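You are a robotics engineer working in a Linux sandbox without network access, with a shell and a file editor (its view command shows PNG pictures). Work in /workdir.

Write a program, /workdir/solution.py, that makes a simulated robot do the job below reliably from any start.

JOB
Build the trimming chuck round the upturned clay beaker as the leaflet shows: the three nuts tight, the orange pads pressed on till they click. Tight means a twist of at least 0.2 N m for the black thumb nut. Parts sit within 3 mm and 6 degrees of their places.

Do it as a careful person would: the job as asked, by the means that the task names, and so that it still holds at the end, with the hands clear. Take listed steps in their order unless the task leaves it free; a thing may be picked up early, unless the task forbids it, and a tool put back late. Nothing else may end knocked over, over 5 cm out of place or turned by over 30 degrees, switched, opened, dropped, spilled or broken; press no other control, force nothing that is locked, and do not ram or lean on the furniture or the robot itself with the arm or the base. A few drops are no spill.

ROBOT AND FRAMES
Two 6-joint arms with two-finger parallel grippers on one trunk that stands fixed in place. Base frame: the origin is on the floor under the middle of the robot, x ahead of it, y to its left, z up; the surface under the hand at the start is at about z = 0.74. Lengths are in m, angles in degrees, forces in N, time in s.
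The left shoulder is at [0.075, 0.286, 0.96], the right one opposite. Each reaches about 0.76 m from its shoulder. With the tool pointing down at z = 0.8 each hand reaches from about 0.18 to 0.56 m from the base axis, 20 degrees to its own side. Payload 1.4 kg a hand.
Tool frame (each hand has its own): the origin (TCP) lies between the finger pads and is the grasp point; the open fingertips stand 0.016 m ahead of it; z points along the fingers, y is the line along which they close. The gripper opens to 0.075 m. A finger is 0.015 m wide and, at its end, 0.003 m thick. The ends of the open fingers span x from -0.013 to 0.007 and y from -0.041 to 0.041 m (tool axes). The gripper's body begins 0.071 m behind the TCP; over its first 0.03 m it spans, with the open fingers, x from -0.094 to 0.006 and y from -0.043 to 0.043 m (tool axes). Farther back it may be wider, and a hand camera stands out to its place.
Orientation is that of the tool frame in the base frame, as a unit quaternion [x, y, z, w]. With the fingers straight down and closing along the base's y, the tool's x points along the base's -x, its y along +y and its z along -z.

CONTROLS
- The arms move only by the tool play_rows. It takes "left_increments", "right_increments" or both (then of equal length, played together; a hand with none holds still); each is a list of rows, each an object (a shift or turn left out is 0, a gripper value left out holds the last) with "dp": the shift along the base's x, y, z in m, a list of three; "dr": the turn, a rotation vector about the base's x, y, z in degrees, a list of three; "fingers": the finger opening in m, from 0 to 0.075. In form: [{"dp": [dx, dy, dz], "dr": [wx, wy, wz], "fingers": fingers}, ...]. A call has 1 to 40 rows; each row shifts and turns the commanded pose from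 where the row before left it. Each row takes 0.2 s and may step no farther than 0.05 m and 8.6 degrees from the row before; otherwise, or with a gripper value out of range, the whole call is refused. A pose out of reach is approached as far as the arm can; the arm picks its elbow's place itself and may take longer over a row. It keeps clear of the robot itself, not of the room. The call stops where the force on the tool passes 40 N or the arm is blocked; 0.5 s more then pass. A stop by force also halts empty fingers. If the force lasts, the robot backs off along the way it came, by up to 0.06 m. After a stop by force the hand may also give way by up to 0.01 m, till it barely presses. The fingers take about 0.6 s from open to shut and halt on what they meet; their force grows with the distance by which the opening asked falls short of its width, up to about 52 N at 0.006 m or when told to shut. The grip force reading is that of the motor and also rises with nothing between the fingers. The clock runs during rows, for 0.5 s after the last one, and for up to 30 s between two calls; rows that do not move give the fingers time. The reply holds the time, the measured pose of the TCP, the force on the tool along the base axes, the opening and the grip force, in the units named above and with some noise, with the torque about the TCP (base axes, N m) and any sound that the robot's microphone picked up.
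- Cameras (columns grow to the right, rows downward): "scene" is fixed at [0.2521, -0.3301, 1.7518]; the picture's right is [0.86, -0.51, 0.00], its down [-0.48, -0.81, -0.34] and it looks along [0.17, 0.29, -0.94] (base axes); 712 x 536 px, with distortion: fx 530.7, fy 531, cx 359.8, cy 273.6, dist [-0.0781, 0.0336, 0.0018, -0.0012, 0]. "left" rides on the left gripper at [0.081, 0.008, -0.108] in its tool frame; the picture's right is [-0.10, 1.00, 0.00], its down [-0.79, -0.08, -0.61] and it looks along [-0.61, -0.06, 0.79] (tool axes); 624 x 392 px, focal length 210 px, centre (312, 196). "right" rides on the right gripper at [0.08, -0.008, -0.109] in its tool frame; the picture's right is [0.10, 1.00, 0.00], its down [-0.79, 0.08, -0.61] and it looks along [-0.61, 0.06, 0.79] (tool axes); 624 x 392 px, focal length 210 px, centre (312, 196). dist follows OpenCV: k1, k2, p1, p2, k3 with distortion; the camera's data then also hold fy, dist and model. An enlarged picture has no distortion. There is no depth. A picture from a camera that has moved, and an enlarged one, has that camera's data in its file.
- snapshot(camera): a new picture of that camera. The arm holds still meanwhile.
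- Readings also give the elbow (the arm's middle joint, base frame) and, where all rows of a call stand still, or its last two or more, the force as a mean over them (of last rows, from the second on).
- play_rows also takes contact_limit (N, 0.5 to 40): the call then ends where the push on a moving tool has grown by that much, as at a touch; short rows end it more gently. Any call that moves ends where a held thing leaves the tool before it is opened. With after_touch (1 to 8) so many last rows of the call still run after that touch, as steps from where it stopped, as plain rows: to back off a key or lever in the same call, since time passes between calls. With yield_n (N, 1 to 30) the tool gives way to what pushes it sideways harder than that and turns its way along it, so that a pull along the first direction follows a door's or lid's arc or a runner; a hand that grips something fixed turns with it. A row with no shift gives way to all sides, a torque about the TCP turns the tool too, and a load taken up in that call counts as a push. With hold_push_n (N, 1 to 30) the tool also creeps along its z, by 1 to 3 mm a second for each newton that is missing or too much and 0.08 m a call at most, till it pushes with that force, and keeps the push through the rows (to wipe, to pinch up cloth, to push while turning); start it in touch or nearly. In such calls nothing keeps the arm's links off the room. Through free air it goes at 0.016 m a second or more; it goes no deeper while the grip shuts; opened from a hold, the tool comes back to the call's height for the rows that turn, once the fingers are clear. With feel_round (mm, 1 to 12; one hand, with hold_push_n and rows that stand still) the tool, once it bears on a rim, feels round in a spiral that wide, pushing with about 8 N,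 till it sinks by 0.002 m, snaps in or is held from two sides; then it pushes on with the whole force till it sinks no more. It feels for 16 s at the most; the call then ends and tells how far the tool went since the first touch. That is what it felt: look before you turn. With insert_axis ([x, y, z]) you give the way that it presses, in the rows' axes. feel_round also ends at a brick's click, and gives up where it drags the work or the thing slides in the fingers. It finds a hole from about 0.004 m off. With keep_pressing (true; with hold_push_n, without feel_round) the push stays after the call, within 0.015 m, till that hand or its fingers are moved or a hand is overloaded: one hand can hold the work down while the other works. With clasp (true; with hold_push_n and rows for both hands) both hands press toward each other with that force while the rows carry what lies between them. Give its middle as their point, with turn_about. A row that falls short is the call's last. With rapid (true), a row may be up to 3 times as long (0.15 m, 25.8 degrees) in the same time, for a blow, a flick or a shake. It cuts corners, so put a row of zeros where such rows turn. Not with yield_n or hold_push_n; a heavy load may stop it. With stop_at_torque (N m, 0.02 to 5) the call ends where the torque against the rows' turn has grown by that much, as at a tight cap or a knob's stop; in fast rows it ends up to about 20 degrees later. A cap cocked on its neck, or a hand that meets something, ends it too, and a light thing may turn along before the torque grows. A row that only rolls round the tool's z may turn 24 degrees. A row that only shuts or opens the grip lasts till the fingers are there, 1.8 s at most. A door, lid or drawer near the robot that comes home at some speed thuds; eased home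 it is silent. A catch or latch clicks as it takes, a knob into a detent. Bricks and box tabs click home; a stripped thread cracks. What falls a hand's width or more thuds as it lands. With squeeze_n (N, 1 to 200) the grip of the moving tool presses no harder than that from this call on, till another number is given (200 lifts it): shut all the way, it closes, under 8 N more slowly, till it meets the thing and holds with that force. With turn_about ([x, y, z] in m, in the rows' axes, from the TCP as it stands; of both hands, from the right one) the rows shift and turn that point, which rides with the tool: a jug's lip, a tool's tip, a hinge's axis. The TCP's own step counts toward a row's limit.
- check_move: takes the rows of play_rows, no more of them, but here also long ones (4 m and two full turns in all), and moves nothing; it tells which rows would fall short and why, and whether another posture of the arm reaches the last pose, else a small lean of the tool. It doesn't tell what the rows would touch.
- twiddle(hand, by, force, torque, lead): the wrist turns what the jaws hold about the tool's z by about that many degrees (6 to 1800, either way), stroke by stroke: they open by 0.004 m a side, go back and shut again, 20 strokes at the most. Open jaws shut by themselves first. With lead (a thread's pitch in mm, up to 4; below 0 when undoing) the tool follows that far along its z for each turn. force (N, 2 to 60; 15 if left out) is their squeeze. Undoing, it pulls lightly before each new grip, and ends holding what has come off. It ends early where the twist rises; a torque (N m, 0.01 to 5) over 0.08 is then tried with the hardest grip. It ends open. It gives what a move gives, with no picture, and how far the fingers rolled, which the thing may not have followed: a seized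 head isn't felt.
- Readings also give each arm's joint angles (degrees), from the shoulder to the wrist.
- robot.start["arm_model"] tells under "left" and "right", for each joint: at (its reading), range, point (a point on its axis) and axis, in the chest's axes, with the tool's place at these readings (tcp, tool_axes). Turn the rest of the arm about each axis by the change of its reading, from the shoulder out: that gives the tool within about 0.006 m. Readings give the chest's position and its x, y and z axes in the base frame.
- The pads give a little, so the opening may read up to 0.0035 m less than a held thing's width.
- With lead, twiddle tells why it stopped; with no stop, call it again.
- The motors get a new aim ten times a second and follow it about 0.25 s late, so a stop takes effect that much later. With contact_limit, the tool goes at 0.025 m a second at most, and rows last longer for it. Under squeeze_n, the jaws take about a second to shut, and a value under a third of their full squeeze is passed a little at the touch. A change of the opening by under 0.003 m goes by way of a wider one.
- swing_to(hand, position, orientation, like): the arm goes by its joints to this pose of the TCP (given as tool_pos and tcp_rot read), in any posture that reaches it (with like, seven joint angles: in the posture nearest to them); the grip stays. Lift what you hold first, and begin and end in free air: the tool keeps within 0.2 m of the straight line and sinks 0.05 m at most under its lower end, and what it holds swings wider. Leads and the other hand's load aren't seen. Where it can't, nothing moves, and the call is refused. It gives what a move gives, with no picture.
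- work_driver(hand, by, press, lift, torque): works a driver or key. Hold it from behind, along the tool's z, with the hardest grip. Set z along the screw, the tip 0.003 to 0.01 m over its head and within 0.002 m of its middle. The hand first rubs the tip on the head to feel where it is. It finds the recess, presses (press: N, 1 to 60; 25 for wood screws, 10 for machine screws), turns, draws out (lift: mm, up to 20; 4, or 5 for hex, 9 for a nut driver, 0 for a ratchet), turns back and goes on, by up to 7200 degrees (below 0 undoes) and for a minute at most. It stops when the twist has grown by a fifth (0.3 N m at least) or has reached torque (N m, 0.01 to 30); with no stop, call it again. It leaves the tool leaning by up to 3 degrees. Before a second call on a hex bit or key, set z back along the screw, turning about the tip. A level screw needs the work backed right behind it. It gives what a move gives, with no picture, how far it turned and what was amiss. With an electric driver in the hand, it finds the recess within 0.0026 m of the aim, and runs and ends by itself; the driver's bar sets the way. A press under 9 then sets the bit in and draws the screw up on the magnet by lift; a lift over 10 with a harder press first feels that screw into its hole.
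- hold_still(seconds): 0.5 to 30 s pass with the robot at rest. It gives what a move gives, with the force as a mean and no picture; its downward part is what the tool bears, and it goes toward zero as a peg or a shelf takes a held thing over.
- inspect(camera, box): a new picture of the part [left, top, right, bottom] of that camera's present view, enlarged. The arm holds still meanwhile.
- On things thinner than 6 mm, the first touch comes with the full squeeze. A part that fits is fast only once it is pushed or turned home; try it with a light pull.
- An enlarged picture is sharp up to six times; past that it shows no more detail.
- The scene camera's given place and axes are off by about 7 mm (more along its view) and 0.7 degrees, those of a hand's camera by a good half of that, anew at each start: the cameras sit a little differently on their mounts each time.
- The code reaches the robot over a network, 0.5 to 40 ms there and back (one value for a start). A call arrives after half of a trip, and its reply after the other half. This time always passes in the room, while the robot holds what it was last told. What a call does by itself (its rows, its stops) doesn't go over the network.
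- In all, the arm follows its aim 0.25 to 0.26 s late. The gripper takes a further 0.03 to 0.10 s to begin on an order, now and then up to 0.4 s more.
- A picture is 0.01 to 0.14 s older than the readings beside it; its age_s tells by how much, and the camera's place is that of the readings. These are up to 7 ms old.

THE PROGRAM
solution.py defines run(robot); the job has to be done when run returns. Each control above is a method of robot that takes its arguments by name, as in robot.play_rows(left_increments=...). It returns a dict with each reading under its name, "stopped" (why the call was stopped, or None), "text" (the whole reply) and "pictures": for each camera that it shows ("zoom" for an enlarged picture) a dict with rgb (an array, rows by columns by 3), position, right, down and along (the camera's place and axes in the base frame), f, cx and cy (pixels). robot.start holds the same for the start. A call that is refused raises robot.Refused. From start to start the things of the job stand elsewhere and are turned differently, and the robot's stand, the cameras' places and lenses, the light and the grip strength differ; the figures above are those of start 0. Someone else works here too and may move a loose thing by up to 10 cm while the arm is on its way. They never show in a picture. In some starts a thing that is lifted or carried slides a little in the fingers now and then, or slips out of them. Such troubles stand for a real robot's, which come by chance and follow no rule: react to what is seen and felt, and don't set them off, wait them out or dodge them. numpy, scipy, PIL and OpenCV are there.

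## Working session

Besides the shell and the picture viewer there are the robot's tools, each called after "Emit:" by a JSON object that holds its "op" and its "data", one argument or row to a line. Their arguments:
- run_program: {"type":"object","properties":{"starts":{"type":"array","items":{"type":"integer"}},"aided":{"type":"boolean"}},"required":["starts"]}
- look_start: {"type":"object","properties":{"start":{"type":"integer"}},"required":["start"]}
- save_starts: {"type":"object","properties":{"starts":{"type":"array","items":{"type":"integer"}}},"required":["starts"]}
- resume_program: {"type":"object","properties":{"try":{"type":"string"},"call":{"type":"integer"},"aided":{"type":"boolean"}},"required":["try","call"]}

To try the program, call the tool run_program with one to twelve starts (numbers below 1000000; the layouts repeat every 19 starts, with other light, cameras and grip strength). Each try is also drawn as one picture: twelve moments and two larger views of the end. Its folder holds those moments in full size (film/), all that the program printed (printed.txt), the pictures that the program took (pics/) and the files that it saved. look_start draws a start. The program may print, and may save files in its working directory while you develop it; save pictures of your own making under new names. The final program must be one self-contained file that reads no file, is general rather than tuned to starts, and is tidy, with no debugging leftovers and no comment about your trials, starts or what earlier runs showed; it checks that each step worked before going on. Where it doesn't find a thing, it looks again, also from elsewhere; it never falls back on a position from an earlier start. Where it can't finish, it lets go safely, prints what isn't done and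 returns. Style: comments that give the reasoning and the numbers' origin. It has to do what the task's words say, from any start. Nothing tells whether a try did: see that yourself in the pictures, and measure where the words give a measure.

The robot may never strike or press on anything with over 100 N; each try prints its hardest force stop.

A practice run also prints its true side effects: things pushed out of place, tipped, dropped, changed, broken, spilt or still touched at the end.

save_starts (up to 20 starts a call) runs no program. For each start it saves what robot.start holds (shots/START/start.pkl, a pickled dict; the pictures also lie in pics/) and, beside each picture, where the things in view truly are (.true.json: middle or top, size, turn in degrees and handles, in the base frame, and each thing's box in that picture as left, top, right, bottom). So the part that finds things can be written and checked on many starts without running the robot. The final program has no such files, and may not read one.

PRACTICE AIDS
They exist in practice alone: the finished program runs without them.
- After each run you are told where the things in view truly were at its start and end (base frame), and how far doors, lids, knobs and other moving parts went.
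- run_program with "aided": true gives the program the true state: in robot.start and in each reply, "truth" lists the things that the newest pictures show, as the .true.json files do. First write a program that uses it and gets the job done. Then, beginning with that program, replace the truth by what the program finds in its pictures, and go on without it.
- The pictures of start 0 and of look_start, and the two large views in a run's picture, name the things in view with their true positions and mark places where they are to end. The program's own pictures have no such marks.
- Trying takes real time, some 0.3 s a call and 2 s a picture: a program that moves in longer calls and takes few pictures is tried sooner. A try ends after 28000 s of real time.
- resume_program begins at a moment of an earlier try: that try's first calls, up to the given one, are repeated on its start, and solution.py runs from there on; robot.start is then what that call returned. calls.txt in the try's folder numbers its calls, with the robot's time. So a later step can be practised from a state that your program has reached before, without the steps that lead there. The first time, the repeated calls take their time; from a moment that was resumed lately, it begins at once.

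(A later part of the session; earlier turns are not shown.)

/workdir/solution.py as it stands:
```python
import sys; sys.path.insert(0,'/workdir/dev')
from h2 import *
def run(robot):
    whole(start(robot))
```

Emit:
{"op": "run_program", "data": {
  "starts": [41,56,50,135,166,168,175,105]
}}

```text
start 41: the program ran to its end; ended at 2010 s after 1226 calls; force stops 0; side effects: none; picture: runs/048_start41/film.png
truly, at the start (base frame, m): chuck plate middle [0.571, -0.107, 0.77], turned -87.0 degrees; centre pin middle [0.4, -0.164, 0.763], turned 34.0 degrees; centring cone middle [0.653, -0.34, 0.752], turned 137.0 degrees; leather-hard beaker middle [0.278, -0.363, 0.792], turned -147.0 degrees; trimming spinner middle [0.621, -0.439, 0.749], turned -170.0 degrees; chuck slider middle [0.267, -0.04, 0.751], turned -79.0 degrees; chuck rod middle [0.491, -0.311, 0.781], turned -68.0 degrees; chuck slider middle [0.664, 0.107, 0.751], turned -89.0 degrees; chuck rod middle [0.508, -0.352, 0.781], turned -68.0 degrees; chuck slider middle [0.289, 0.064, 0.751], turned 145.0 degrees; chuck rod middle [0.524, -0.392, 0.781], turned -68.0 degrees; black thumb nut middle [0.384, -0.249, 0.747], turned 132.0 degrees; chuck pad middle [0.526, 0.181, 0.749], turned 13.0 degrees; black thumb nut middle [0.322, -0.021, 0.747], turned -109.0 degrees; chuck pad middle [0.385, -0.089, 0.749], turned -79.0 degrees; black thumb nut middle [0.607, 0.08, 0.747], turned 75.0 degrees
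truly, at the end (base frame, m): chuck plate middle [0.571, -0.107, 0.77], turned -88.0 degrees; centre pin middle [0.572, -0.106, 0.785], turned 33.0 degrees; centring cone middle [0.572, -0.106, 0.788], turned -133.0 degrees; leather-hard beaker middle [0.572, -0.107, 0.828], turned -52.0 degrees; trimming spinner middle [0.571, -0.107, 0.89], turned -135.0 degrees; chuck slider middle [0.532, -0.045, 0.787], turned 123.0 degrees; chuck rod middle [0.622, -0.104, 0.816], turned -83.0 degrees; chuck slider middle [0.538, -0.171, 0.787], turned -118.0 degrees; chuck rod middle [0.545, -0.064, 0.816], turned -35.0 degrees; chuck slider middle [0.645, -0.103, 0.787], turned 2.0 degrees; chuck rod middle [0.549, -0.151, 0.816], turned -3.0 degrees; black thumb nut middle [0.522, -0.029, 0.795], turned 113.0 degrees; chuck pad middle [0.545, -0.064, 0.848], turned -27.0 degrees; black thumb nut middle [0.663, -0.103, 0.795], turned 164.0 degrees; chuck pad middle [0.622, -0.104, 0.848], turned -109.0 degrees; black thumb nut middle [0.529, -0.188, 0.795], turned -8.0 degrees

   inspect spinner 0.9233870967741935 [1.1 1. ] 0.3
BUILT 1986.5

start 56: the program ran to its end; ended at 1947 s after 1210 calls; force stops 0; side effects: none; picture: runs/048_start56/film.png
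truly, at the start (base frame, m): chuck plate middle [0.575, -0.121, 0.77], turned -87.0 degrees; centre pin middle [0.295, -0.28, 0.763], turned -166.0 degrees; centring cone middle [0.746, -0.375, 0.752], turned -86.0 degrees; leather-hard beaker middle [0.494, -0.51, 0.792], turned -37.0 degrees; trimming spinner middle [0.74, -0.047, 0.749], turned 124.0 degrees; chuck slider middle [0.408, 0.252, 0.751], turned 87.0 degrees; chuck rod middle [0.469, -0.335, 0.781], turned -88.0 degrees; chuck slider middle [0.342, 0.073, 0.751], turned 53.0 degrees; chuck rod middle [0.471, -0.379, 0.781], turned -88.0 degrees; chuck slider middle [0.407, -0.175, 0.751], turned -169.0 degrees; chuck rod middle [0.473, -0.423, 0.781], turned -88.0 degrees; black thumb nut middle [0.595, 0.205, 0.747], turned -11.0 degrees; chuck pad middle [0.513, 0.098, 0.749], turned -159.0 degrees; black thumb nut middle [0.356, 0.171, 0.747], turned -62.0 degrees; chuck pad middle [0.627, 0.1, 0.749], turned -44.0 degrees; black thumb nut middle [0.582, 0.031, 0.747], turned -19.0 degrees
truly, at the end (base frame, m): chuck plate middle [0.575, -0.121, 0.77], turned -88.0 degrees; centring cone middle [0.575, -0.121, 0.788], turned -15.0 degrees; leather-hard beaker middle [0.576, -0.121, 0.828], turned 7.0 degrees; trimming spinner middle [0.576, -0.12, 0.89], turned 123.0 degrees; chuck slider middle [0.542, -0.185, 0.787], turned -118.0 degrees; chuck rod middle [0.552, -0.165, 0.816], turned -28.0 degrees; chuck slider middle [0.648, -0.118, 0.787], turned 1.0 degrees; chuck rod middle [0.548, -0.08, 0.816], turned -58.0 degrees; chuck slider middle [0.536, -0.06, 0.787], turned 121.0 degrees; chuck rod middle [0.626, -0.118, 0.816], turned -64.0 degrees; black thumb nut middle [0.526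, -0.043, 0.795], turned -78.0 degrees; chuck pad middle [0.548, -0.08, 0.848], turned 176.0 degrees; black thumb nut middle [0.667, -0.117, 0.795], turned -157.0 degrees; chuck pad middle [0.552, -0.165, 0.848], turned -15.0 degrees; black thumb nut middle [0.532, -0.202, 0.795], turned -46.0 degrees; chuck pad middle [0.626, -0.118, 0.848], turned -124.0 degrees
!! nut 3: the nut is not where it should be
   inspect spinner 0.8440677966101695 [0.4 1. ] 0.5
BUILT 1929.4

start 50: the program ran to its end; ended at 2004 s after 1369 calls; force stops 0; side effects: none; picture: runs/048_start50/film.png
truly, at the start (base frame, m): chuck plate middle [0.593, -0.106, 0.77], turned -94.0 degrees; centre pin middle [0.756, -0.365, 0.763], turned 96.0 degrees; centring cone middle [0.643, -0.313, 0.752], turned -16.0 degrees; leather-hard beaker middle [0.417, -0.452, 0.792], turned -7.0 degrees; trimming spinner middle [0.642, -0.476, 0.749], turned 17.0 degrees; chuck slider middle [0.685, 0.236, 0.751], turned -179.0 degrees; chuck rod middle [0.384, -0.248, 0.781], turned -124.0 degrees; chuck slider middle [0.324, 0.023, 0.751], turned 74.0 degrees; chuck rod middle [0.359, -0.284, 0.781], turned -124.0 degrees; chuck slider middle [0.352, 0.183, 0.751], turned 112.0 degrees; chuck rod middle [0.335, -0.321, 0.781], turned -124.0 degrees; black thumb nut middle [0.555, -0.297, 0.747], turned -134.0 degrees; chuck pad middle [0.432, 0.054, 0.749], turned 123.0 degrees; black thumb nut middle [0.427, -0.039, 0.747], turned 103.0 degrees; chuck pad middle [0.627, 0.072, 0.749], turned -81.0 degrees; black thumb nut middle [0.368, 0.257, 0.747], turned 0.0 degrees
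truly, at the end (base frame, m): chuck plate middle [0.592, -0.105, 0.77], turned -94.0 degrees; leather-hard beaker middle [0.593, -0.105, 0.828], turned 38.0 degrees; trimming spinner middle [0.594, -0.105, 0.89], turned 52.0 degrees; chuck slider middle [0.552, -0.166, 0.787], turned -125.0 degrees; chuck rod middle [0.643, -0.108, 0.816], turned -15.0 degrees; chuck slider middle [0.666, -0.11, 0.787], turned -4.0 degrees; chuck rod middle [0.57, -0.061, 0.816], turned -119.0 degrees; chuck slider middle [0.56, -0.04, 0.787], turned 116.0 degrees; chuck rod middle [0.566, -0.147, 0.816], turned -29.0 degrees; black thumb nut middle [0.552, -0.023, 0.795], turned -138.0 degrees; chuck pad middle [0.643, -0.108, 0.848], turned 82.0 degrees; black thumb nut middle [0.684, -0.111, 0.795], turned 38.0 degrees; chuck pad middle [0.566, -0.147, 0.848], turned -61.0 degrees; black thumb nut middle [0.541, -0.182, 0.795], turned -118.0 degrees; chuck pad middle [0.57, -0.061, 0.848], turned 125.0 degrees; rod block middle [0.372, -0.266, 0.752], turned -124.0 degrees
!! pin: the pin does not sit right
   inspect spinner 0.9538461538461539 [1.2 0.6] 0.3
BUILT 1979.1

start 135: the program ran to its end; ended at 1869 s after 1174 calls; force stops 0; side effects: none; picture: runs/048_start135/film.png
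truly, at the start (base frame, m): chuck plate middle [0.576, -0.122, 0.77], turned -85.0 degrees; centre pin middle [0.457, -0.279, 0.763], turned -141.0 degrees; centring cone middle [0.392, -0.129, 0.752], turned -123.0 degrees; leather-hard beaker middle [0.527, -0.447, 0.792], turned 33.0 degrees; trimming spinner middle [0.546, -0.361, 0.749], turned 91.0 degrees; chuck slider middle [0.392, 0.047, 0.751], turned -25.0 degrees; chuck rod middle [0.358, -0.302, 0.781], turned -82.0 degrees; chuck slider middle [0.713, 0.231, 0.751], turned -21.0 degrees; chuck rod middle [0.364, -0.346, 0.781], turned -82.0 degrees; chuck slider middle [0.402, 0.13, 0.751], turned -2.0 degrees; chuck rod middle [0.37, -0.389, 0.781], turned -82.0 degrees; black thumb nut middle [0.304, -0.12, 0.747], turned 151.0 degrees; chuck pad middle [0.427, 0.191, 0.749], turned 105.0 degrees; black thumb nut middle [0.298, 0.232, 0.747], turned -95.0 degrees; chuck pad middle [0.544, 0.235, 0.749], turned -104.0 degrees; black thumb nut middle [0.28, -0.006, 0.747], turned 100.0 degrees
truly, at the end (base frame, m): chuck plate middle [0.576, -0.122, 0.77], turned -85.0 degrees; centre pin middle [0.576, -0.122, 0.785], turned -128.0 degrees; centring cone middle [0.576, -0.122, 0.788], turned -81.0 degrees; leather-hard beaker middle [0.575, -0.122, 0.828], turned 128.0 degrees; trimming spinner middle [0.576, -0.122, 0.89], turned 120.0 degrees; chuck slider middle [0.535, -0.062, 0.787], turned 125.0 degrees; chuck rod middle [0.548, -0.081, 0.816], turned -52.0 degrees; chuck slider middle [0.544, -0.188, 0.787], turned -115.0 degrees; chuck rod middle [0.554, -0.167, 0.816], turned -13.0 degrees; chuck slider middle [0.649, -0.116, 0.787], turned 5.0 degrees; chuck rod middle [0.627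, -0.118, 0.816], turned -22.0 degrees; black thumb nut middle [0.536, -0.205, 0.795], turned 76.0 degrees; chuck pad middle [0.548, -0.081, 0.848], turned 70.0 degrees; black thumb nut middle [0.668, -0.114, 0.795], turned 145.0 degrees; chuck pad middle [0.554, -0.167, 0.848], turned -120.0 degrees; black thumb nut middle [0.524, -0.046, 0.795], turned 20.0 degrees
!! beaker: the beaker is not where it should be
   inspect spinner 0.9666666666666667 [0.3 0.6] 0.3
BUILT 1844.5

start 166: the program ran to its end; ended at 1914 s after 1296 calls; force stops 0; side effects: none; picture: runs/048_start166/film.png
truly, at the start (base frame, m): chuck plate middle [0.536, -0.113, 0.77], turned -91.0 degrees; centre pin middle [0.583, -0.259, 0.763], turned -143.0 degrees; centring cone middle [0.52, -0.307, 0.752], turned -90.0 degrees; leather-hard beaker middle [0.538, -0.414, 0.792], turned 78.0 degrees; trimming spinner middle [0.651, -0.277, 0.749], turned 141.0 degrees; chuck slider middle [0.488, 0.155, 0.751], turned -178.0 degrees; chuck rod middle [0.372, -0.25, 0.781], turned -89.0 degrees; chuck slider middle [0.416, 0.034, 0.751], turned -1.0 degrees; chuck rod middle [0.373, -0.294, 0.781], turned -89.0 degrees; chuck slider middle [0.278, 0.073, 0.751], turned -170.0 degrees; chuck rod middle [0.374, -0.338, 0.781], turned -89.0 degrees; black thumb nut middle [0.358, -0.071, 0.747], turned -64.0 degrees; chuck pad middle [0.71, 0.151, 0.749], turned 109.0 degrees; black thumb nut middle [0.673, 0.039, 0.747], turned -155.0 degrees; chuck pad middle [0.489, 0.071, 0.749], turned -105.0 degrees; black thumb nut middle [0.341, 0.161, 0.747], turned -114.0 degrees
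truly, at the end (base frame, m): chuck plate middle [0.536, -0.113, 0.77], turned -91.0 degrees; centre pin middle [0.536, -0.113, 0.785], turned -127.0 degrees; centring cone middle [0.536, -0.114, 0.788], turned 10.0 degrees; leather-hard beaker middle [0.536, -0.114, 0.828], turned 113.0 degrees; trimming spinner middle [0.536, -0.113, 0.89], turned 166.0 degrees; chuck slider middle [0.498, -0.175, 0.787], turned -121.0 degrees; chuck rod middle [0.512, -0.069, 0.816], turned -74.0 degrees; chuck slider middle [0.609, -0.114, 0.787], turned -2.0 degrees; chuck rod middle [0.587, -0.114, 0.816], turned -89.0 degrees; chuck slider middle [0.501, -0.049, 0.787], turned 119.0 degrees; chuck rod middle [0.51, -0.155, 0.816], turned -24.0 degrees; black thumb nut middle [0.491, -0.032, 0.795], turned 80.0 degrees; chuck pad middle [0.51, -0.155, 0.848], turned 94.0 degrees; black thumb nut middle [0.488, -0.191, 0.795], turned 138.0 degrees; chuck pad middle [0.587, -0.114, 0.848], turned -145.0 degrees; black thumb nut middle [0.628, -0.115, 0.795], turned 155.0 degrees
!! slider 2: the slider is not where it should be
!! spinner: the spinner does not sit right
   inspect spinner 0.9050131926121372 [0.2 0.5] 0.7
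BUILT 1896.1

start 168: the program ran to its end; ended at 1796 s after 1062 calls; force stops 0; side effects: none; picture: runs/048_start168/film.png
truly, at the start (base frame, m): chuck plate middle [0.585, -0.265, 0.77], turned 88.0 degrees; centre pin middle [0.442, -0.193, 0.763], turned -85.0 degrees; centring cone middle [0.323, -0.542, 0.752], turned 165.0 degrees; leather-hard beaker middle [0.567, -0.494, 0.792], turned 92.0 degrees; trimming spinner middle [0.325, -0.444, 0.749], turned 172.0 degrees; chuck slider middle [0.517, 0.017, 0.751], turned -107.0 degrees; chuck rod middle [0.425, -0.418, 0.781], turned -90.0 degrees; chuck slider middle [0.45, -0.075, 0.751], turned 130.0 degrees; chuck rod middle [0.425, -0.462, 0.781], turned -90.0 degrees; chuck slider middle [0.234, -0.024, 0.751], turned -30.0 degrees; chuck rod middle [0.425, -0.506, 0.781], turned -90.0 degrees; black thumb nut middle [0.365, -0.28, 0.747], turned -106.0 degrees; chuck pad middle [0.637, 0.057, 0.749], turned -95.0 degrees; black thumb nut middle [0.371, 0.151, 0.747], turned 145.0 degrees; chuck pad middle [0.346, -0.142, 0.749], turned -140.0 degrees; black thumb nut middle [0.443, 0.008, 0.747], turned 91.0 degrees
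truly, at the end (base frame, m): chuck plate middle [0.585, -0.265, 0.77], turned 88.0 degrees; centre pin middle [0.585, -0.265, 0.785], turned -96.0 degrees; centring cone middle [0.585, -0.265, 0.788], turned -145.0 degrees; leather-hard beaker middle [0.586, -0.265, 0.828], turned 117.0 degrees; trimming spinner middle [0.586, -0.265, 0.89], turned -106.0 degrees; chuck slider middle [0.62, -0.329, 0.787], turned -62.0 degrees; chuck rod middle [0.611, -0.221, 0.816], turned -111.0 degrees; chuck slider middle [0.623, -0.202, 0.787], turned 57.0 degrees; chuck rod middle [0.609, -0.309, 0.816], turned -29.0 degrees; chuck slider middle [0.511, -0.263, 0.787], turned 178.0 degrees; chuck rod middle [0.534, -0.263, 0.816], turned -60.0 degrees; black thumb nut middle [0.493, -0.262, 0.795], turned -136.0 degrees; chuck pad middle [0.534, -0.263, 0.848], turned -126.0 degrees; black thumb nut middle [0.628, -0.345, 0.795], turned 33.0 degrees; chuck pad middle [0.611, -0.221, 0.848], turned -111.0 degrees; black thumb nut middle [0.633, -0.186, 0.795], turned 19.0 degrees
!! lost left 0.873 0.916 [ -1.8 -14.6   4.4]
!! spinner: the spinner has slipped out
!! note stopped in row 1 (right hand): the held thing left the tool; the commanded pose is now the measured one
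   inspect spinner 0.9635258358662614 [0.4 0.5] 0.2
BUILT 1771.3

start 175: the program ran to its end; ended at 1652 s after 1053 calls; force stops 0; side effects: none; picture: runs/048_start175/film.png
truly, at the start (base frame, m): chuck plate middle [0.435, -0.159, 0.77], turned -175.0 degrees; centre pin middle [0.262, -0.393, 0.763], turned -153.0 degrees; centring cone middle [0.587, -0.43, 0.752], turned 58.0 degrees; leather-hard beaker middle [0.613, -0.539, 0.792], turned 162.0 degrees; trimming spinner middle [0.625, -0.21, 0.749], turned -54.0 degrees; chuck slider middle [0.332, 0.024, 0.751], turned 161.0 degrees; chuck rod middle [0.441, -0.371, 0.781], turned -92.0 degrees; chuck slider middle [0.694, -0.07, 0.751], turned -79.0 degrees; chuck rod middle [0.439, -0.415, 0.781], turned -92.0 degrees; chuck slider middle [0.625, 0.071, 0.751], turned 49.0 degrees; chuck rod middle [0.438, -0.459, 0.781], turned -92.0 degrees; black thumb nut middle [0.453, 0.123, 0.747], turned 176.0 degrees; chuck pad middle [0.587, 0.181, 0.749], turned 156.0 degrees; black thumb nut middle [0.604, -0.001, 0.747], turned -105.0 degrees; chuck pad middle [0.401, 0.238, 0.749], turned -130.0 degrees; black thumb nut middle [0.418, 0.026, 0.747], turned 156.0 degrees
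truly, at the end (base frame, m): chuck plate middle [0.435, -0.159, 0.77], turned -175.0 degrees; leather-hard beaker middle [0.436, -0.159, 0.828], turned -152.0 degrees; trimming spinner middle [0.436, -0.16, 0.89], turned -48.0 degrees; chuck slider middle [0.495, -0.117, 0.787], turned 35.0 degrees; chuck rod middle [0.477, -0.131, 0.816], turned -52.0 degrees; chuck slider middle [0.368, -0.129, 0.787], turned 155.0 degrees; chuck rod middle [0.389, -0.138, 0.816], turned -18.0 degrees; chuck slider middle [0.442, -0.231, 0.787], turned -85.0 degrees; chuck rod middle [0.44, -0.208, 0.816], turned -62.0 degrees; black thumb nut middle [0.443, -0.251, 0.795], turned 101.0 degrees; chuck pad middle [0.389, -0.138, 0.848], turned 120.0 degrees; black thumb nut middle [0.352, -0.121, 0.795], turned -172.0 degrees; chuck pad middle [0.477, -0.131, 0.848], turned 175.0 degrees; black thumb nut middle [0.51, -0.106, 0.795], turned 76.0 degrees; chuck pad middle [0.44, -0.208, 0.848], turned 53.0 degrees; rod block middle [0.44, -0.393, 0.752], turned -92.0 degrees
!! lost right 0.882 0.922 [-0.   4.7  0.7]
   inspect spinner 0.8875379939209727 [0.9 0.8] 0.8
BUILT 1626.5

start 105: the program ran to its end; ended at 1631 s after 1083 calls; force stops 0; side effects: none; picture: runs/048_start105/film.png
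truly, at the start (base frame, m): chuck plate middle [0.493, 0.352, 0.77], turned -43.0 degrees; centre pin middle [0.624, 0.051, 0.763], turned 36.0 degrees; centring cone middle [0.785, 0.238, 0.752], turned 75.0 degrees; leather-hard beaker middle [0.684, 0.136, 0.792], turned -94.0 degrees; trimming spinner middle [0.676, 0.409, 0.749], turned 126.0 degrees; chuck slider middle [0.084, 0.486, 0.751], turned 159.0 degrees; chuck rod middle [0.453, 0.119, 0.781], turned -29.0 degrees; chuck slider middle [0.353, 0.603, 0.751], turned 121.0 degrees; chuck rod middle [0.492, 0.097, 0.781], turned -29.0 degrees; chuck slider middle [0.402, 0.501, 0.751], turned 162.0 degrees; chuck rod middle [0.53, 0.075, 0.781], turned -29.0 degrees; black thumb nut middle [0.616, 0.241, 0.747], turned -163.0 degrees; chuck pad middle [0.286, 0.318, 0.749], turned -84.0 degrees; black thumb nut middle [0.168, 0.548, 0.747], turned -152.0 degrees; chuck pad middle [0.333, 0.46, 0.749], turned 63.0 degrees; black thumb nut middle [0.546, 0.574, 0.747], turned 117.0 degrees
truly, at the end (base frame, m): chuck plate middle [0.493, 0.352, 0.77], turned -43.0 degrees; centring cone middle [0.494, 0.353, 0.788], turned 56.0 degrees; leather-hard beaker middle [0.495, 0.353, 0.828], turned -74.0 degrees; trimming spinner middle [0.495, 0.353, 0.89], turned 150.0 degrees; chuck slider middle [0.422, 0.369, 0.787], turned 166.0 degrees; chuck rod middle [0.528, 0.389, 0.816], turned 41.0 degrees; chuck slider middle [0.544, 0.405, 0.787], turned 47.0 degrees; chuck rod middle [0.508, 0.305, 0.816], turned 5.0 degrees; chuck slider middle [0.514, 0.283, 0.787], turned -73.0 degrees; chuck rod middle [0.445, 0.363, 0.816], turned -10.0 degrees; black thumb nut middle [0.52, 0.264, 0.795], turned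 157.0 degrees; chuck pad middle [0.445, 0.363, 0.848], turned -154.0 degrees; black thumb nut middle [0.556, 0.419, 0.795], turned 152.0 degrees; chuck pad middle [0.528, 0.389, 0.848], turned 79.0 degrees; black thumb nut middle [0.404, 0.373, 0.795], turned 71.0 degrees; chuck pad middle [0.508, 0.305, 0.848], turned -112.0 degrees
!! lost left 0.86 0.928 [-2.9  1.1  1.3]
!! lost right 0.894 0.916 [-0.5  0.8  0.4]
   inspect spinner 0.9641791044776119 [1.2 0.6] 0.2
BUILT 1606.2
```

```bash
cd /workdir; python dev/build.py tmp/solution_v2.py; cp -r src tmp/src_v2; for s in 56 50 135 166; do echo "--- $s"; grep -v 'find\[\|SAVED' runs/048_start$s/log.txt | grep -B5 -A3 '^!! [a-z 0-9]*:' | sed -E 's/ +/ /g' | cut -c1-140; done
```

```text
tmp/solution_v2.py 2722 lines
undefined []
--- 56
[566] look {'pad': 0.93} padd[0. 0. 0. 0. 0. 0.]
[567] look {'pad': 0.88} padd[0. 0. 0. 0. 0. 0.]
plan nut 4.87 right 45 -10 15 (0, 0) [0.58 0.04 0.74] [ 0.53 -0.19 0.79]
[569] look {'nut': 0.24} rd[0. 0. 0. 0. 0. 0.] nutd[0. 0. 0. 0. 0. 0.]
[572] look {'nut': 0.23} ld[0. 0. 0. 0. 0. 0.] rd[0. 0. 0. 0. 0. 0.] nutd[0. 0. 0. 0. 0. 0.]
!! nut 3: the nut is not where it should be
[600] look {'plate': 0.8} ld[ 0.75 -0.22 0.04 -0. -0.02 -0.2 ]
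[602] look {'plate': 0.81} rd[ 0.66 1.47 0.22 -0.03 -0.06 0.05]
MISSING {} cal [array([-0.87, 0.97, -3.16]), array([-1.07, 1.23, 0.02])]
--- 50
 lowered -0.6 [ 1.8 -0.2 2.8]
[801] look {'pin': 0.94} ld[-0.14 0. 0.03 -0.02 0. -0.03] rd[ 1.13 1.26 0.58 -0.1 -0.16 -0.06] pind[ 1.21 2.01 -16.75 0.93 -1.28 -0.06]
 at [2. 0.5] 1.0 lag [ 2.2 -0.4 3.4]
[806] look {'pin': 0.77} ld[ 0.03 0.03 -0.05 0.03 -0. 0.01] rd[-0.54 0.3 -1.45 -0.03 -0.03 -0.46] pind[-2.23 -0.48 3.9 -0.57 0.5 -0. ]
 final pin [0.6 3.6] 0.5
!! pin: the pin does not sit right
[857] look {'plate': 0.89} ld[-0.22 -0.23 0.79 0.31 -0. 0.06]
[859] look {'plate': 0.89} rd[-0.47 0.22 0.66 -0.06 -0.2 -0.14]
MISSING {} cal [array([-5.1 , 1.1 , -0.12]), array([ 4.75, 1.52, -0.34])]
--- 135
===== beaker call 724 t 1263.3
[725] look {'pad': 0.9} padd[0. 0. 0. 0. 0. 0.]
plan beaker 1.32 right 27 -20 20 (0, 0) [ 0.54 -0.46 0.74] [ 0.59 -0.13 0.78]
[727] look {'beaker': 0.05} rd[0. 0. 0. 0. 0. 0.] beakerd[0. 0. 0. 0. 0. 0.]
[730] look {'beaker': 0.03} ld[0. 0. 0. 0. 0. 0.] rd[0. 0. 0. 0. 0. 0.] beakerd[0. 0. 0. 0. 0. 0.]
!! beaker: the beaker is not where it should be
[762] look {'plate': 0.94} ld[-0.39 0.31 -0.86 0.13 -0.33 0.27]
[764] look {'plate': 0.94} rd[-0.12 0.19 1.71 -0.06 0.06 -0.04]
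MISSING {} cal [array([-2.06, -1.9 , -3.78]), array([ 2.24, 2.78, -3.12])]
--- 166
[184] look {'beaker': 0.72} beakerd[0. 0. 0. 0. 0. 0.]
[185] look {'pin': 0.89} pind[0. 0. 0. 0. 0. 0.]
plan slider 0.81 right 15 75 5 (0, 0) [0.3 0.07 0.74] [ 0.51 -0.07 0.78]
[188] look {'slider': 0.04} rd[0. 0. 0. 0. 0. 0.] sliderd[0. 0. 0. 0. 0. 0.]
[191] look {'slider': 0.02} ld[0. 0. 0. 0. 0. 0.] rd[0. 0. 0. 0. 0. 0.] sliderd[0. 0. 0. 0. 0. 0.]
!! slider 2: the slider is not where it should be
[232] look {'plate': 0.94} ld[-0.75 0.13 0.49 0.03 0. 0.17]
[234] look {'plate': 0.97} rd[-0.37 0.5 0.41 -0.07 -0.01 -0.28]
MISSING {} cal [array([-4.33, 1.61, 2.04]), array([ 4.75, 2.4 , -5.87])]
--
 at [1.4 0.8] 0.3 lag [ 1. -0.6 1.1]
[1189] look {'spinner': 0.87} ld[-0. -0.04 -0. -0. -0. -0. ] rd[ 0.15 -0.85 -0.16 -0.02 -0.01 -0.08] spinnerd[-0.17 0.4 0.05 -0.02 -0.12 -0.
 at [1. 0.8] 0.4 lag [0.8 0.9 1.5]
[1194] look {'spinner': 0.91} ld[ 0.01 0.05 -0. 0.01 0. 0.01] rd[-0.37 -0.1 -0.33 0.05 -0.01 0.13] spinnerd[ 0.53 -0.08 -0.02 -0.06 -0.01 -0
 final spinner [2.6 0.8] 0.4
!! spinner: the spinner does not sit right
[1207] look {'plate': 0.92} ld[-0.57 -1.02 -0.26 -0.09 0.03 0.09]
[1209] look {'plate': 0.93} rd[-0.37 0.28 0.25 -0.02 -0.1 0.04]
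MISSING {} cal [array([-4.33, 1.61, 2.04]), array([ 4.75, 2.4 , -5.87])]
```

```bash
cd /workdir && python dev/build.py && wc -l solution.py && diff solution.py tmp/solution_v2.py && echo same && sed -n 1,420p solution.py
```

```text
/workdir/solution.py 2722 lines
undefined []
2721 solution.py
same
"""Builds the trimming chuck round the upturned beaker, in the order of the leaflet.

Neither the arms' readings nor the cameras' stated places are true to the millimetre that the
job needs. So the edges of the parts' known shapes are fitted to enlarged pictures, together with
the poses of the hands, all in one frame that is tied to the chuck's plate. Each part is taken
with a grip that is planned to clear everything else, steered over its seat by eye, worked in
under a light push and checked. After any mishap the table is surveyed afresh and the step is
tried again in a different way.
"""

import collections
import contextlib
import functools
import itertools
import operator
import re

import cv2
import numpy as np
from scipy import ndimage
from scipy.linalg import block_diag
from scipy.spatial import ConvexHull
from scipy.spatial.transform import Rotation

MM = 0.001
DEG = np.pi / 180
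UP = np.array([0.0, 0.0, 1.0])
by_score = operator.itemgetter(0)     # sorting key for tuples that begin with a score


# ---------------------------------------------------------------- poses

def rot(vector):
    """Rotation matrix of a rotation vector."""
    return cv2.Rodrigues(np.asarray(vector, float))[0]


def rotvec(matrix):
    return Rotation.from_matrix(matrix).as_rotvec()


def frame(position=(0, 0, 0), axes=None):
    pose = np.eye(4)
    pose[:3, 3] = position
    if axes is not None:
        pose[:3, :3] = axes
    return pose


def upright(x, y, z, yaw=0.0):
    return frame((x, y, z), rot(UP * yaw))


def inverse(pose):
    axes = pose[:3, :3].T
    return frame(-axes @ pose[:3, 3], axes)


def carry(pose, points):
    return np.asarray(points) @ pose[:3, :3].T + pose[:3, 3]


def nudged(pose, step):
    """The pose shifted by step[:3] and turned about its own origin by step[3:]."""
    return frame(pose[:3, 3] + step[:3], rot(step[3:]) @ pose[:3, :3])


def shifted(pose, shift):
    return frame(pose[:3, 3] + shift, pose[:3, :3])


def raised(pose, height):
    return shifted(pose, UP * height)


def gap(pose, base):
    """The step that nudges base into pose."""
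    return np.r_[pose[:3, 3] - base[:3, 3], rotvec(pose[:3, :3] @ base[:3, :3].T)]


def heading(pose):
    return np.arctan2(pose[1, 0], pose[0, 0])


def tilt(pose):
    return np.arccos(np.clip(pose[2, 2], -1, 1))


def wrap(angle):
    return (angle + np.pi) % (2 * np.pi) - np.pi


def norm(vector):
    return np.linalg.norm(vector, axis=-1)


def unit(vector):
    return vector / np.maximum(norm(vector), 1e-12)[..., None]


def apart(a, b):
    """Level distance between two poses."""
    return norm(a[:2, 3] - b[:2, 3])


# ---------------------------------------------------------------- shapes

class Convex:
    """A convex solid, kept as the planes that bound it."""

    def __init__(self, points):
        self.points = np.asarray(points, float)
        self.planes = np.unique(ConvexHull(self.points).equations.round(7), axis=0)
        self.middle = (self.points.min(0) + self.points.max(0)) / 2
        self.reach = norm(self.points - self.middle).max()

    def distance(self, points):
        """Distance of points from the solid (a little short beside its edges)."""
        return (points @ self.planes[:, :3].T + self.planes[:, 3]).max(-1)

    def hides(self, points, eye, grow):
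        """Whether the solid, grown by that much, lies between each point and the eye."""
        start = points @ self.planes[:, :3].T + self.planes[:, 3] - grow
        rate = (eye - points) @ self.planes[:, :3].T
        rate = np.where(np.abs(rate) < 1e-12, 1e-12, rate)
        cross = -start / rate
        enter = np.where(rate < 0, cross, 0).max(1)
        leave = np.where(rate > 0, cross, 1).min(1)
        return enter < leave


def corners(xs, ys, zs):
    return np.array(list(itertools.product(xs, ys, zs)), float)


def ring(radius, height, count):
    angle = np.arange(count) * 2 * np.pi / count
    return np.c_[radius * np.cos(angle), radius * np.sin(angle), np.full(count, height)]


class Shape:
    """A part as its visible edges and the convex solids that it is made of.

    The builders take millimetres and an optional place within the part.
    """

    def __init__(self):
        self.circles, self.flanks, self.lines, self.solids = [], [], [], []

    def turned(self, profile, rims, at=np.eye(4)):
        """A body of revolution from (radius, height) pairs; rims index its sharp ones."""
        profile = np.array(profile, float) * MM
        self.circles += [(at, *profile[i]) for i in rims]
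        for low, high in zip(profile, profile[1:]):
            if high[1] > low[1]:
                self.solids.append(Convex(carry(at, np.r_[ring(*low, 24), ring(*high, 24)])))
            if high[1] - low[1] > 2.4 * MM:
                self.flanks.append((at, *low, *high))
        return self

    def hole(self, radius, height, at=np.eye(4)):
        self.circles.append((at, radius * MM, height * MM))
        return self

    def block(self, xs, ys, zs, at=np.eye(4)):
        points = corners(xs, ys, zs) * MM
        self.solids.append(Convex(carry(at, points)))
        for a, b in itertools.combinations(points, 2):
            if np.count_nonzero(a - b) == 1:
                self.lines.append(carry(at, [a, b]))
        return self

    def points(self):
        return np.concatenate([solid.points for solid in self.solids])

    def bounds(self):
        return self.points.min(0), self.points.max(0)

    @property
    def height(self):
        return self.bounds[1][2]

    @property
    def middle(self):
        return sum(self.bounds) / 2

    @property
    def reach(self):
        return (self.bounds[1] - self.bounds[0]).max() * 0.6

    def edges(self, eye, step):
        """Points a step apart on every edge and outline seen from eye, and their tangents."""
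        points, tangents = [], []
        for at, radius, height in self.circles:
            circle = ring(radius, height, int(np.clip(2 * np.pi * radius / step, 16, 700)))
            points.append(carry(at, circle))
            tangents.append(np.cross(UP, circle) / radius @ at[:3, :3].T)
        lines = list(self.lines)
        for at, r0, z0, r1, z1 in self.flanks:
            # The outline of a cone is where its normal is square to the line of sight.
            x, y, z = carry(inverse(at), eye)
            cosine = (r0 + (z - z0) * (r1 - r0) / (z1 - z0)) / max(np.hypot(x, y), 1e-9)
            if abs(cosine) < 0.98:
                for angle in np.arctan2(y, x) + np.array([-1, 1]) * np.arccos(cosine):
                    c, s = np.cos(angle), np.sin(angle)
                    lines.append(carry(at, [[r0 * c, r0 * s, z0], [r1 * c, r1 * s, z1]]))
        for a, b in lines:
            count = int(np.clip(norm(b - a) / step, 1, 200))
            points.append(a + np.outer((np.arange(count) + 0.5) / count, b - a))
            tangents.append(np.tile(unit(b - a), (count, 1)))
        return np.concatenate(points), np.concatenate(tangents)


def hidden(points, eye, blockers):
    """Which points are covered; blockers are (solids, pose, margin)."""
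    covered = np.zeros(len(points), bool)
    for solids, pose, grow in blockers:
        back = inverse(pose)
        local, source = carry(back, points), carry(back, eye)
        rays = unit(local - source)
        for solid in solids:
            near = norm(np.cross(rays, solid.middle - source)) < solid.reach + 2 * abs(grow)
            near &= ~covered
            if near.any():
                covered[near] = solid.hides(local[near], source, grow)
    return covered


# ---------------------------------------------------------------- fitting shapes to pictures

def grain_of(tone):
    """Which way edges run; doubled angles count alike from either side and cancel clutter."""
    dx, dy = (cv2.Sobel(tone, cv2.CV_32F, *d, scale=1 / 8) for d in ((1, 0), (0, 1)))
    xx, xy, yy = (dx * dx).sum(2), (dx * dy).sum(2), (dy * dy).sum(2)
    grain = np.dstack([xx - yy, 2 * xy]) / (xx + yy + (2 * Sighting.FAINT) ** 2)[..., None]
    return 2 * cv2.GaussianBlur(grain, (0, 0), 2)   # an edge two pixels off still counts


class Picture:
    """An enlarged (hence undistorted) picture and the camera pose that came with it."""

    def __init__(self, data):
        self.rgb = np.ascontiguousarray(data["rgb"])
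        self.f = float(data["f"])
        self.centre = np.array([data["cx"], data["cy"]]) - 0.5  # pixel indices, not corners
        u, _, vt = np.linalg.svd(np.array([data["right"], data["down"], data["along"]]).T)
        self.given = frame(data["position"], u @ vt)
        self.size = np.array(self.rgb.shape[1::-1])
        # The root lifts edges between dark things (nut, fingers) nearer to those of light ones.
        self.tone = cv2.GaussianBlur(16 * np.sqrt(self.rgb.astype(np.float32) + 8), (0, 0), 0.8)

    def grain(self):
        return grain_of(self.tone)

    def project(self, camera, points):
        local = carry(inverse(camera), points)
        depth = np.maximum(local[..., 2], 1e-3)
        return local[..., :2] / depth[..., None] * self.f + self.centre, depth

    def rays(self, camera, pixels):
        flat = (np.asarray(pixels, float) - self.centre) / self.f
        return np.concatenate([flat, np.ones_like(flat[..., :1])], -1) @ camera[:3, :3].T

    def ground(self, camera, pixels, height):
        """Where the rays through pixels meet the level plane at that height."""
        rays = self.rays(camera, pixels)
        return camera[:3, 3] + rays * ((height - camera[2, 3]) / rays[..., 2])[..., None]

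    def inside(self, pixels, border=3):
        return ((pixels >= border) & (pixels < self.size - border)).all(-1)

    def steps(self, pixels, normals, reach):
        """Strength of the colour step at each whole offset up to reach along the normals."""
        offsets = np.arange(-reach - 1, reach + 2)
        line = pixels[:, None] + offsets[None, :, None] * normals[:, None]
        along = normals[:, None, ::-1] * [1, -1]
        colour = sum(cv2.remap(self.tone, (line + k * along).astype(np.float32), None,
                               cv2.INTER_LINEAR, borderMode=cv2.BORDER_REPLICATE)
                     for k in (-1.5, 0, 1.5)) / 3
        return norm(colour[:, 2:] - colour[:, :-2]) / 2


class Unknown:
    """A pose to be fitted: its first guess within its parent, and the doubt (covariance) of that."""

    def __init__(self, guess, doubt=None, parent=None):
        self.local = self.guess = guess
        self.doubt = self.spread = doubt
        self.parent = parent

    @property
    def pose(self):
        return self.parent.pose @ self.local if self.parent else self.local

    def chain(self):
        """This pose and those it rides on, as far as they are free to change."""
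        return ([] if self.doubt is None else [self]) + (self.parent.chain() if self.parent else [])


def doubt(shift, turn):
    """Covariance of a pose from its likely error in millimetres and degrees."""
    error = np.r_[np.broadcast_to(shift, 3) * MM, np.broadcast_to(turn, 3) * DEG]
    return np.diag(error ** 2 + 1e-12)


class Sighting:
    """One shape in one picture: ties the pose of a camera to the pose of a thing."""

    FAINT = 2.2  # colour step per pixel that the grain of a picture seldom reaches

    def __init__(self, picture, camera, shape, thing, blockers=lambda: ()):
        self.picture, self.camera, self.shape, self.thing = picture, camera, shape, thing
        self.blockers = blockers
        self.count, self.matched = 0, 0

    def trace(self, spacing=4.0):
        """Lay out the edge points that should be visible at the present poses."""
        picture, camera, pose = self.picture, self.camera.pose, self.thing.pose
        eye = camera[:3, 3]
        step = spacing * norm(pose[:3, 3] - eye) / picture.f
        local, tangents = self.shape.edges(carry(inverse(pose), eye), step)
        points = carry(pose, local)
        pixels, depth = picture.project(camera, points)
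        ahead = picture.project(camera, points + 1e-4 * tangents @ pose[:3, :3].T)[0]
        keep = picture.inside(pixels) & (depth > 0.075)    # any nearer, small flaws of a shape loom large
        blockers = [(self.shape.solids, pose, -0.05 * MM), *self.blockers()]
        keep[keep] = ~hidden(points[keep], eye, blockers)
        self.local, self.pixels = local[keep], pixels[keep]
        self.normals = unit(ahead - pixels)[keep][:, ::-1] * [1, -1]
        self.count = len(self.local)

    def search(self, reach):
        """Note every colour step within reach of each edge point."""
        self.trace()
        self.matched = 0
        if self.count:
            steps = self.picture.steps(self.pixels, self.normals, reach + 1)
            before, here, after = steps[:, :-2], steps[:, 1:-1], steps[:, 2:]
            peak = (here >= before) & (here > after) & (here > self.FAINT)
            bend = np.minimum(before - 2 * here + after, -1e-6)
            self.offsets = np.arange(-reach, reach + 1) + np.clip((before - after) / bend / 2, -1, 1)
            self.worth = peak * here ** 2 / (here ** 2 + (2 * self.FAINT) ** 2)

    def moved(self):
        """How far each point has gone along its normal since it was traced."""
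        pixels = self.picture.project(self.camera.pose, carry(self.thing.pose, self.local))[0]
        return ((pixels - self.pixels) * self.normals).sum(1)

    def blur(self):
        """The likely error (pixels) of the worst placed point."""
        unknowns = list(dict.fromkeys(self.thing.chain() + self.camera.chain()))
        slopes = self.slopes(unknowns)
        return np.sqrt(((slopes @ block_diag(*(u.spread for u in unknowns))) * slopes).sum(1).max())

    def misses(self, width):
        """Each point's distance (pixels) from its likeliest step, and the trust in that pairing."""
        miss = self.offsets - self.moved()[:, None]
        trust = self.worth / (1 + (miss / width) ** 2) ** 2
        best = np.arange(self.count), trust.argmax(1)
        return miss[best], trust[best]

    def slopes(self, unknowns):
        """How far each point moves along its normal as each of the unknowns is nudged."""
        camera = self.camera.pose
        points = carry(self.thing.pose, self.local)
        local = carry(inverse(camera), points)
        radial = (self.normals * local[:, :2]).sum(1) / local[:, 2]
        pull = np.c_[self.normals, -radial] * (self.picture.f / local[:, 2:]) @ camera[:3, :3].T
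        slopes = np.zeros((self.count, len(unknowns), 6))
        for sign, end in ((1, self.thing), (-1, self.camera)):
            for link in end.chain():
                axes = link.parent.pose[:3, :3] if link.parent else np.eye(3)
                lever = np.cross(points - link.pose[:3, 3], pull)
                slopes[:, unknowns.index(link)] += sign * np.c_[pull @ axes, lever @ axes]
        return slopes.reshape(self.count, -1)

    @property
    def share(self):
        return self.matched / max(self.count, 1)


def solve(sightings, pairing):
    """One Gauss-Newton step for all poses; pairing gives a sighting's misses and their weights."""
    unknowns = list(dict.fromkeys(u for s in sightings for u in s.thing.chain() + s.camera.chain()))
    normal = block_diag(*(np.linalg.inv(u.doubt) for u in unknowns))
    force = normal @ np.concatenate([gap(u.guess, u.local) for u in unknowns])
    for sighting in (s for s in sightings if s.count):
        miss, weight = pairing(sighting)
        slopes = sighting.slopes(unknowns)
        normal += slopes.T @ (slopes * weight[:, None])
        force += slopes.T @ (weight * miss)
    scale = np.outer(*[np.diag(normal) ** -0.5] * 2)
    spread = np.linalg.inv(normal * scale) * scale
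    step = spread @ force
    for i, unknown in enumerate(unknowns):
        own = slice(6 * i, 6 * i + 6)
        unknown.local, unknown.spread = nudged(unknown.local, step[own]), spread[own, own]


def adjust(sightings, widths=(6, 3, 1.5, 1.0)):
    """Fit all poses at once: robust least squares on the edges, from coarse to fine."""
    def pairing(sighting):
        miss, trust = sighting.misses(width)
        sighting.matched = int(((np.abs(miss) < 1.5) & (trust > 0.02)).sum())
        # Neighbouring points share their errors, so some ten count as one.
        return miss, trust / (10 * (0.4 * width) ** 2)

    for width in widths:
        for sighting in sightings:
            sighting.search(int(2.5 * width + 2))
        for _ in range(4):
            solve(sightings, pairing)


def align(sightings):
    """Bring each shape roughly onto its picture, searching as far as its doubt calls for."""
    def pairing(sighting):
```

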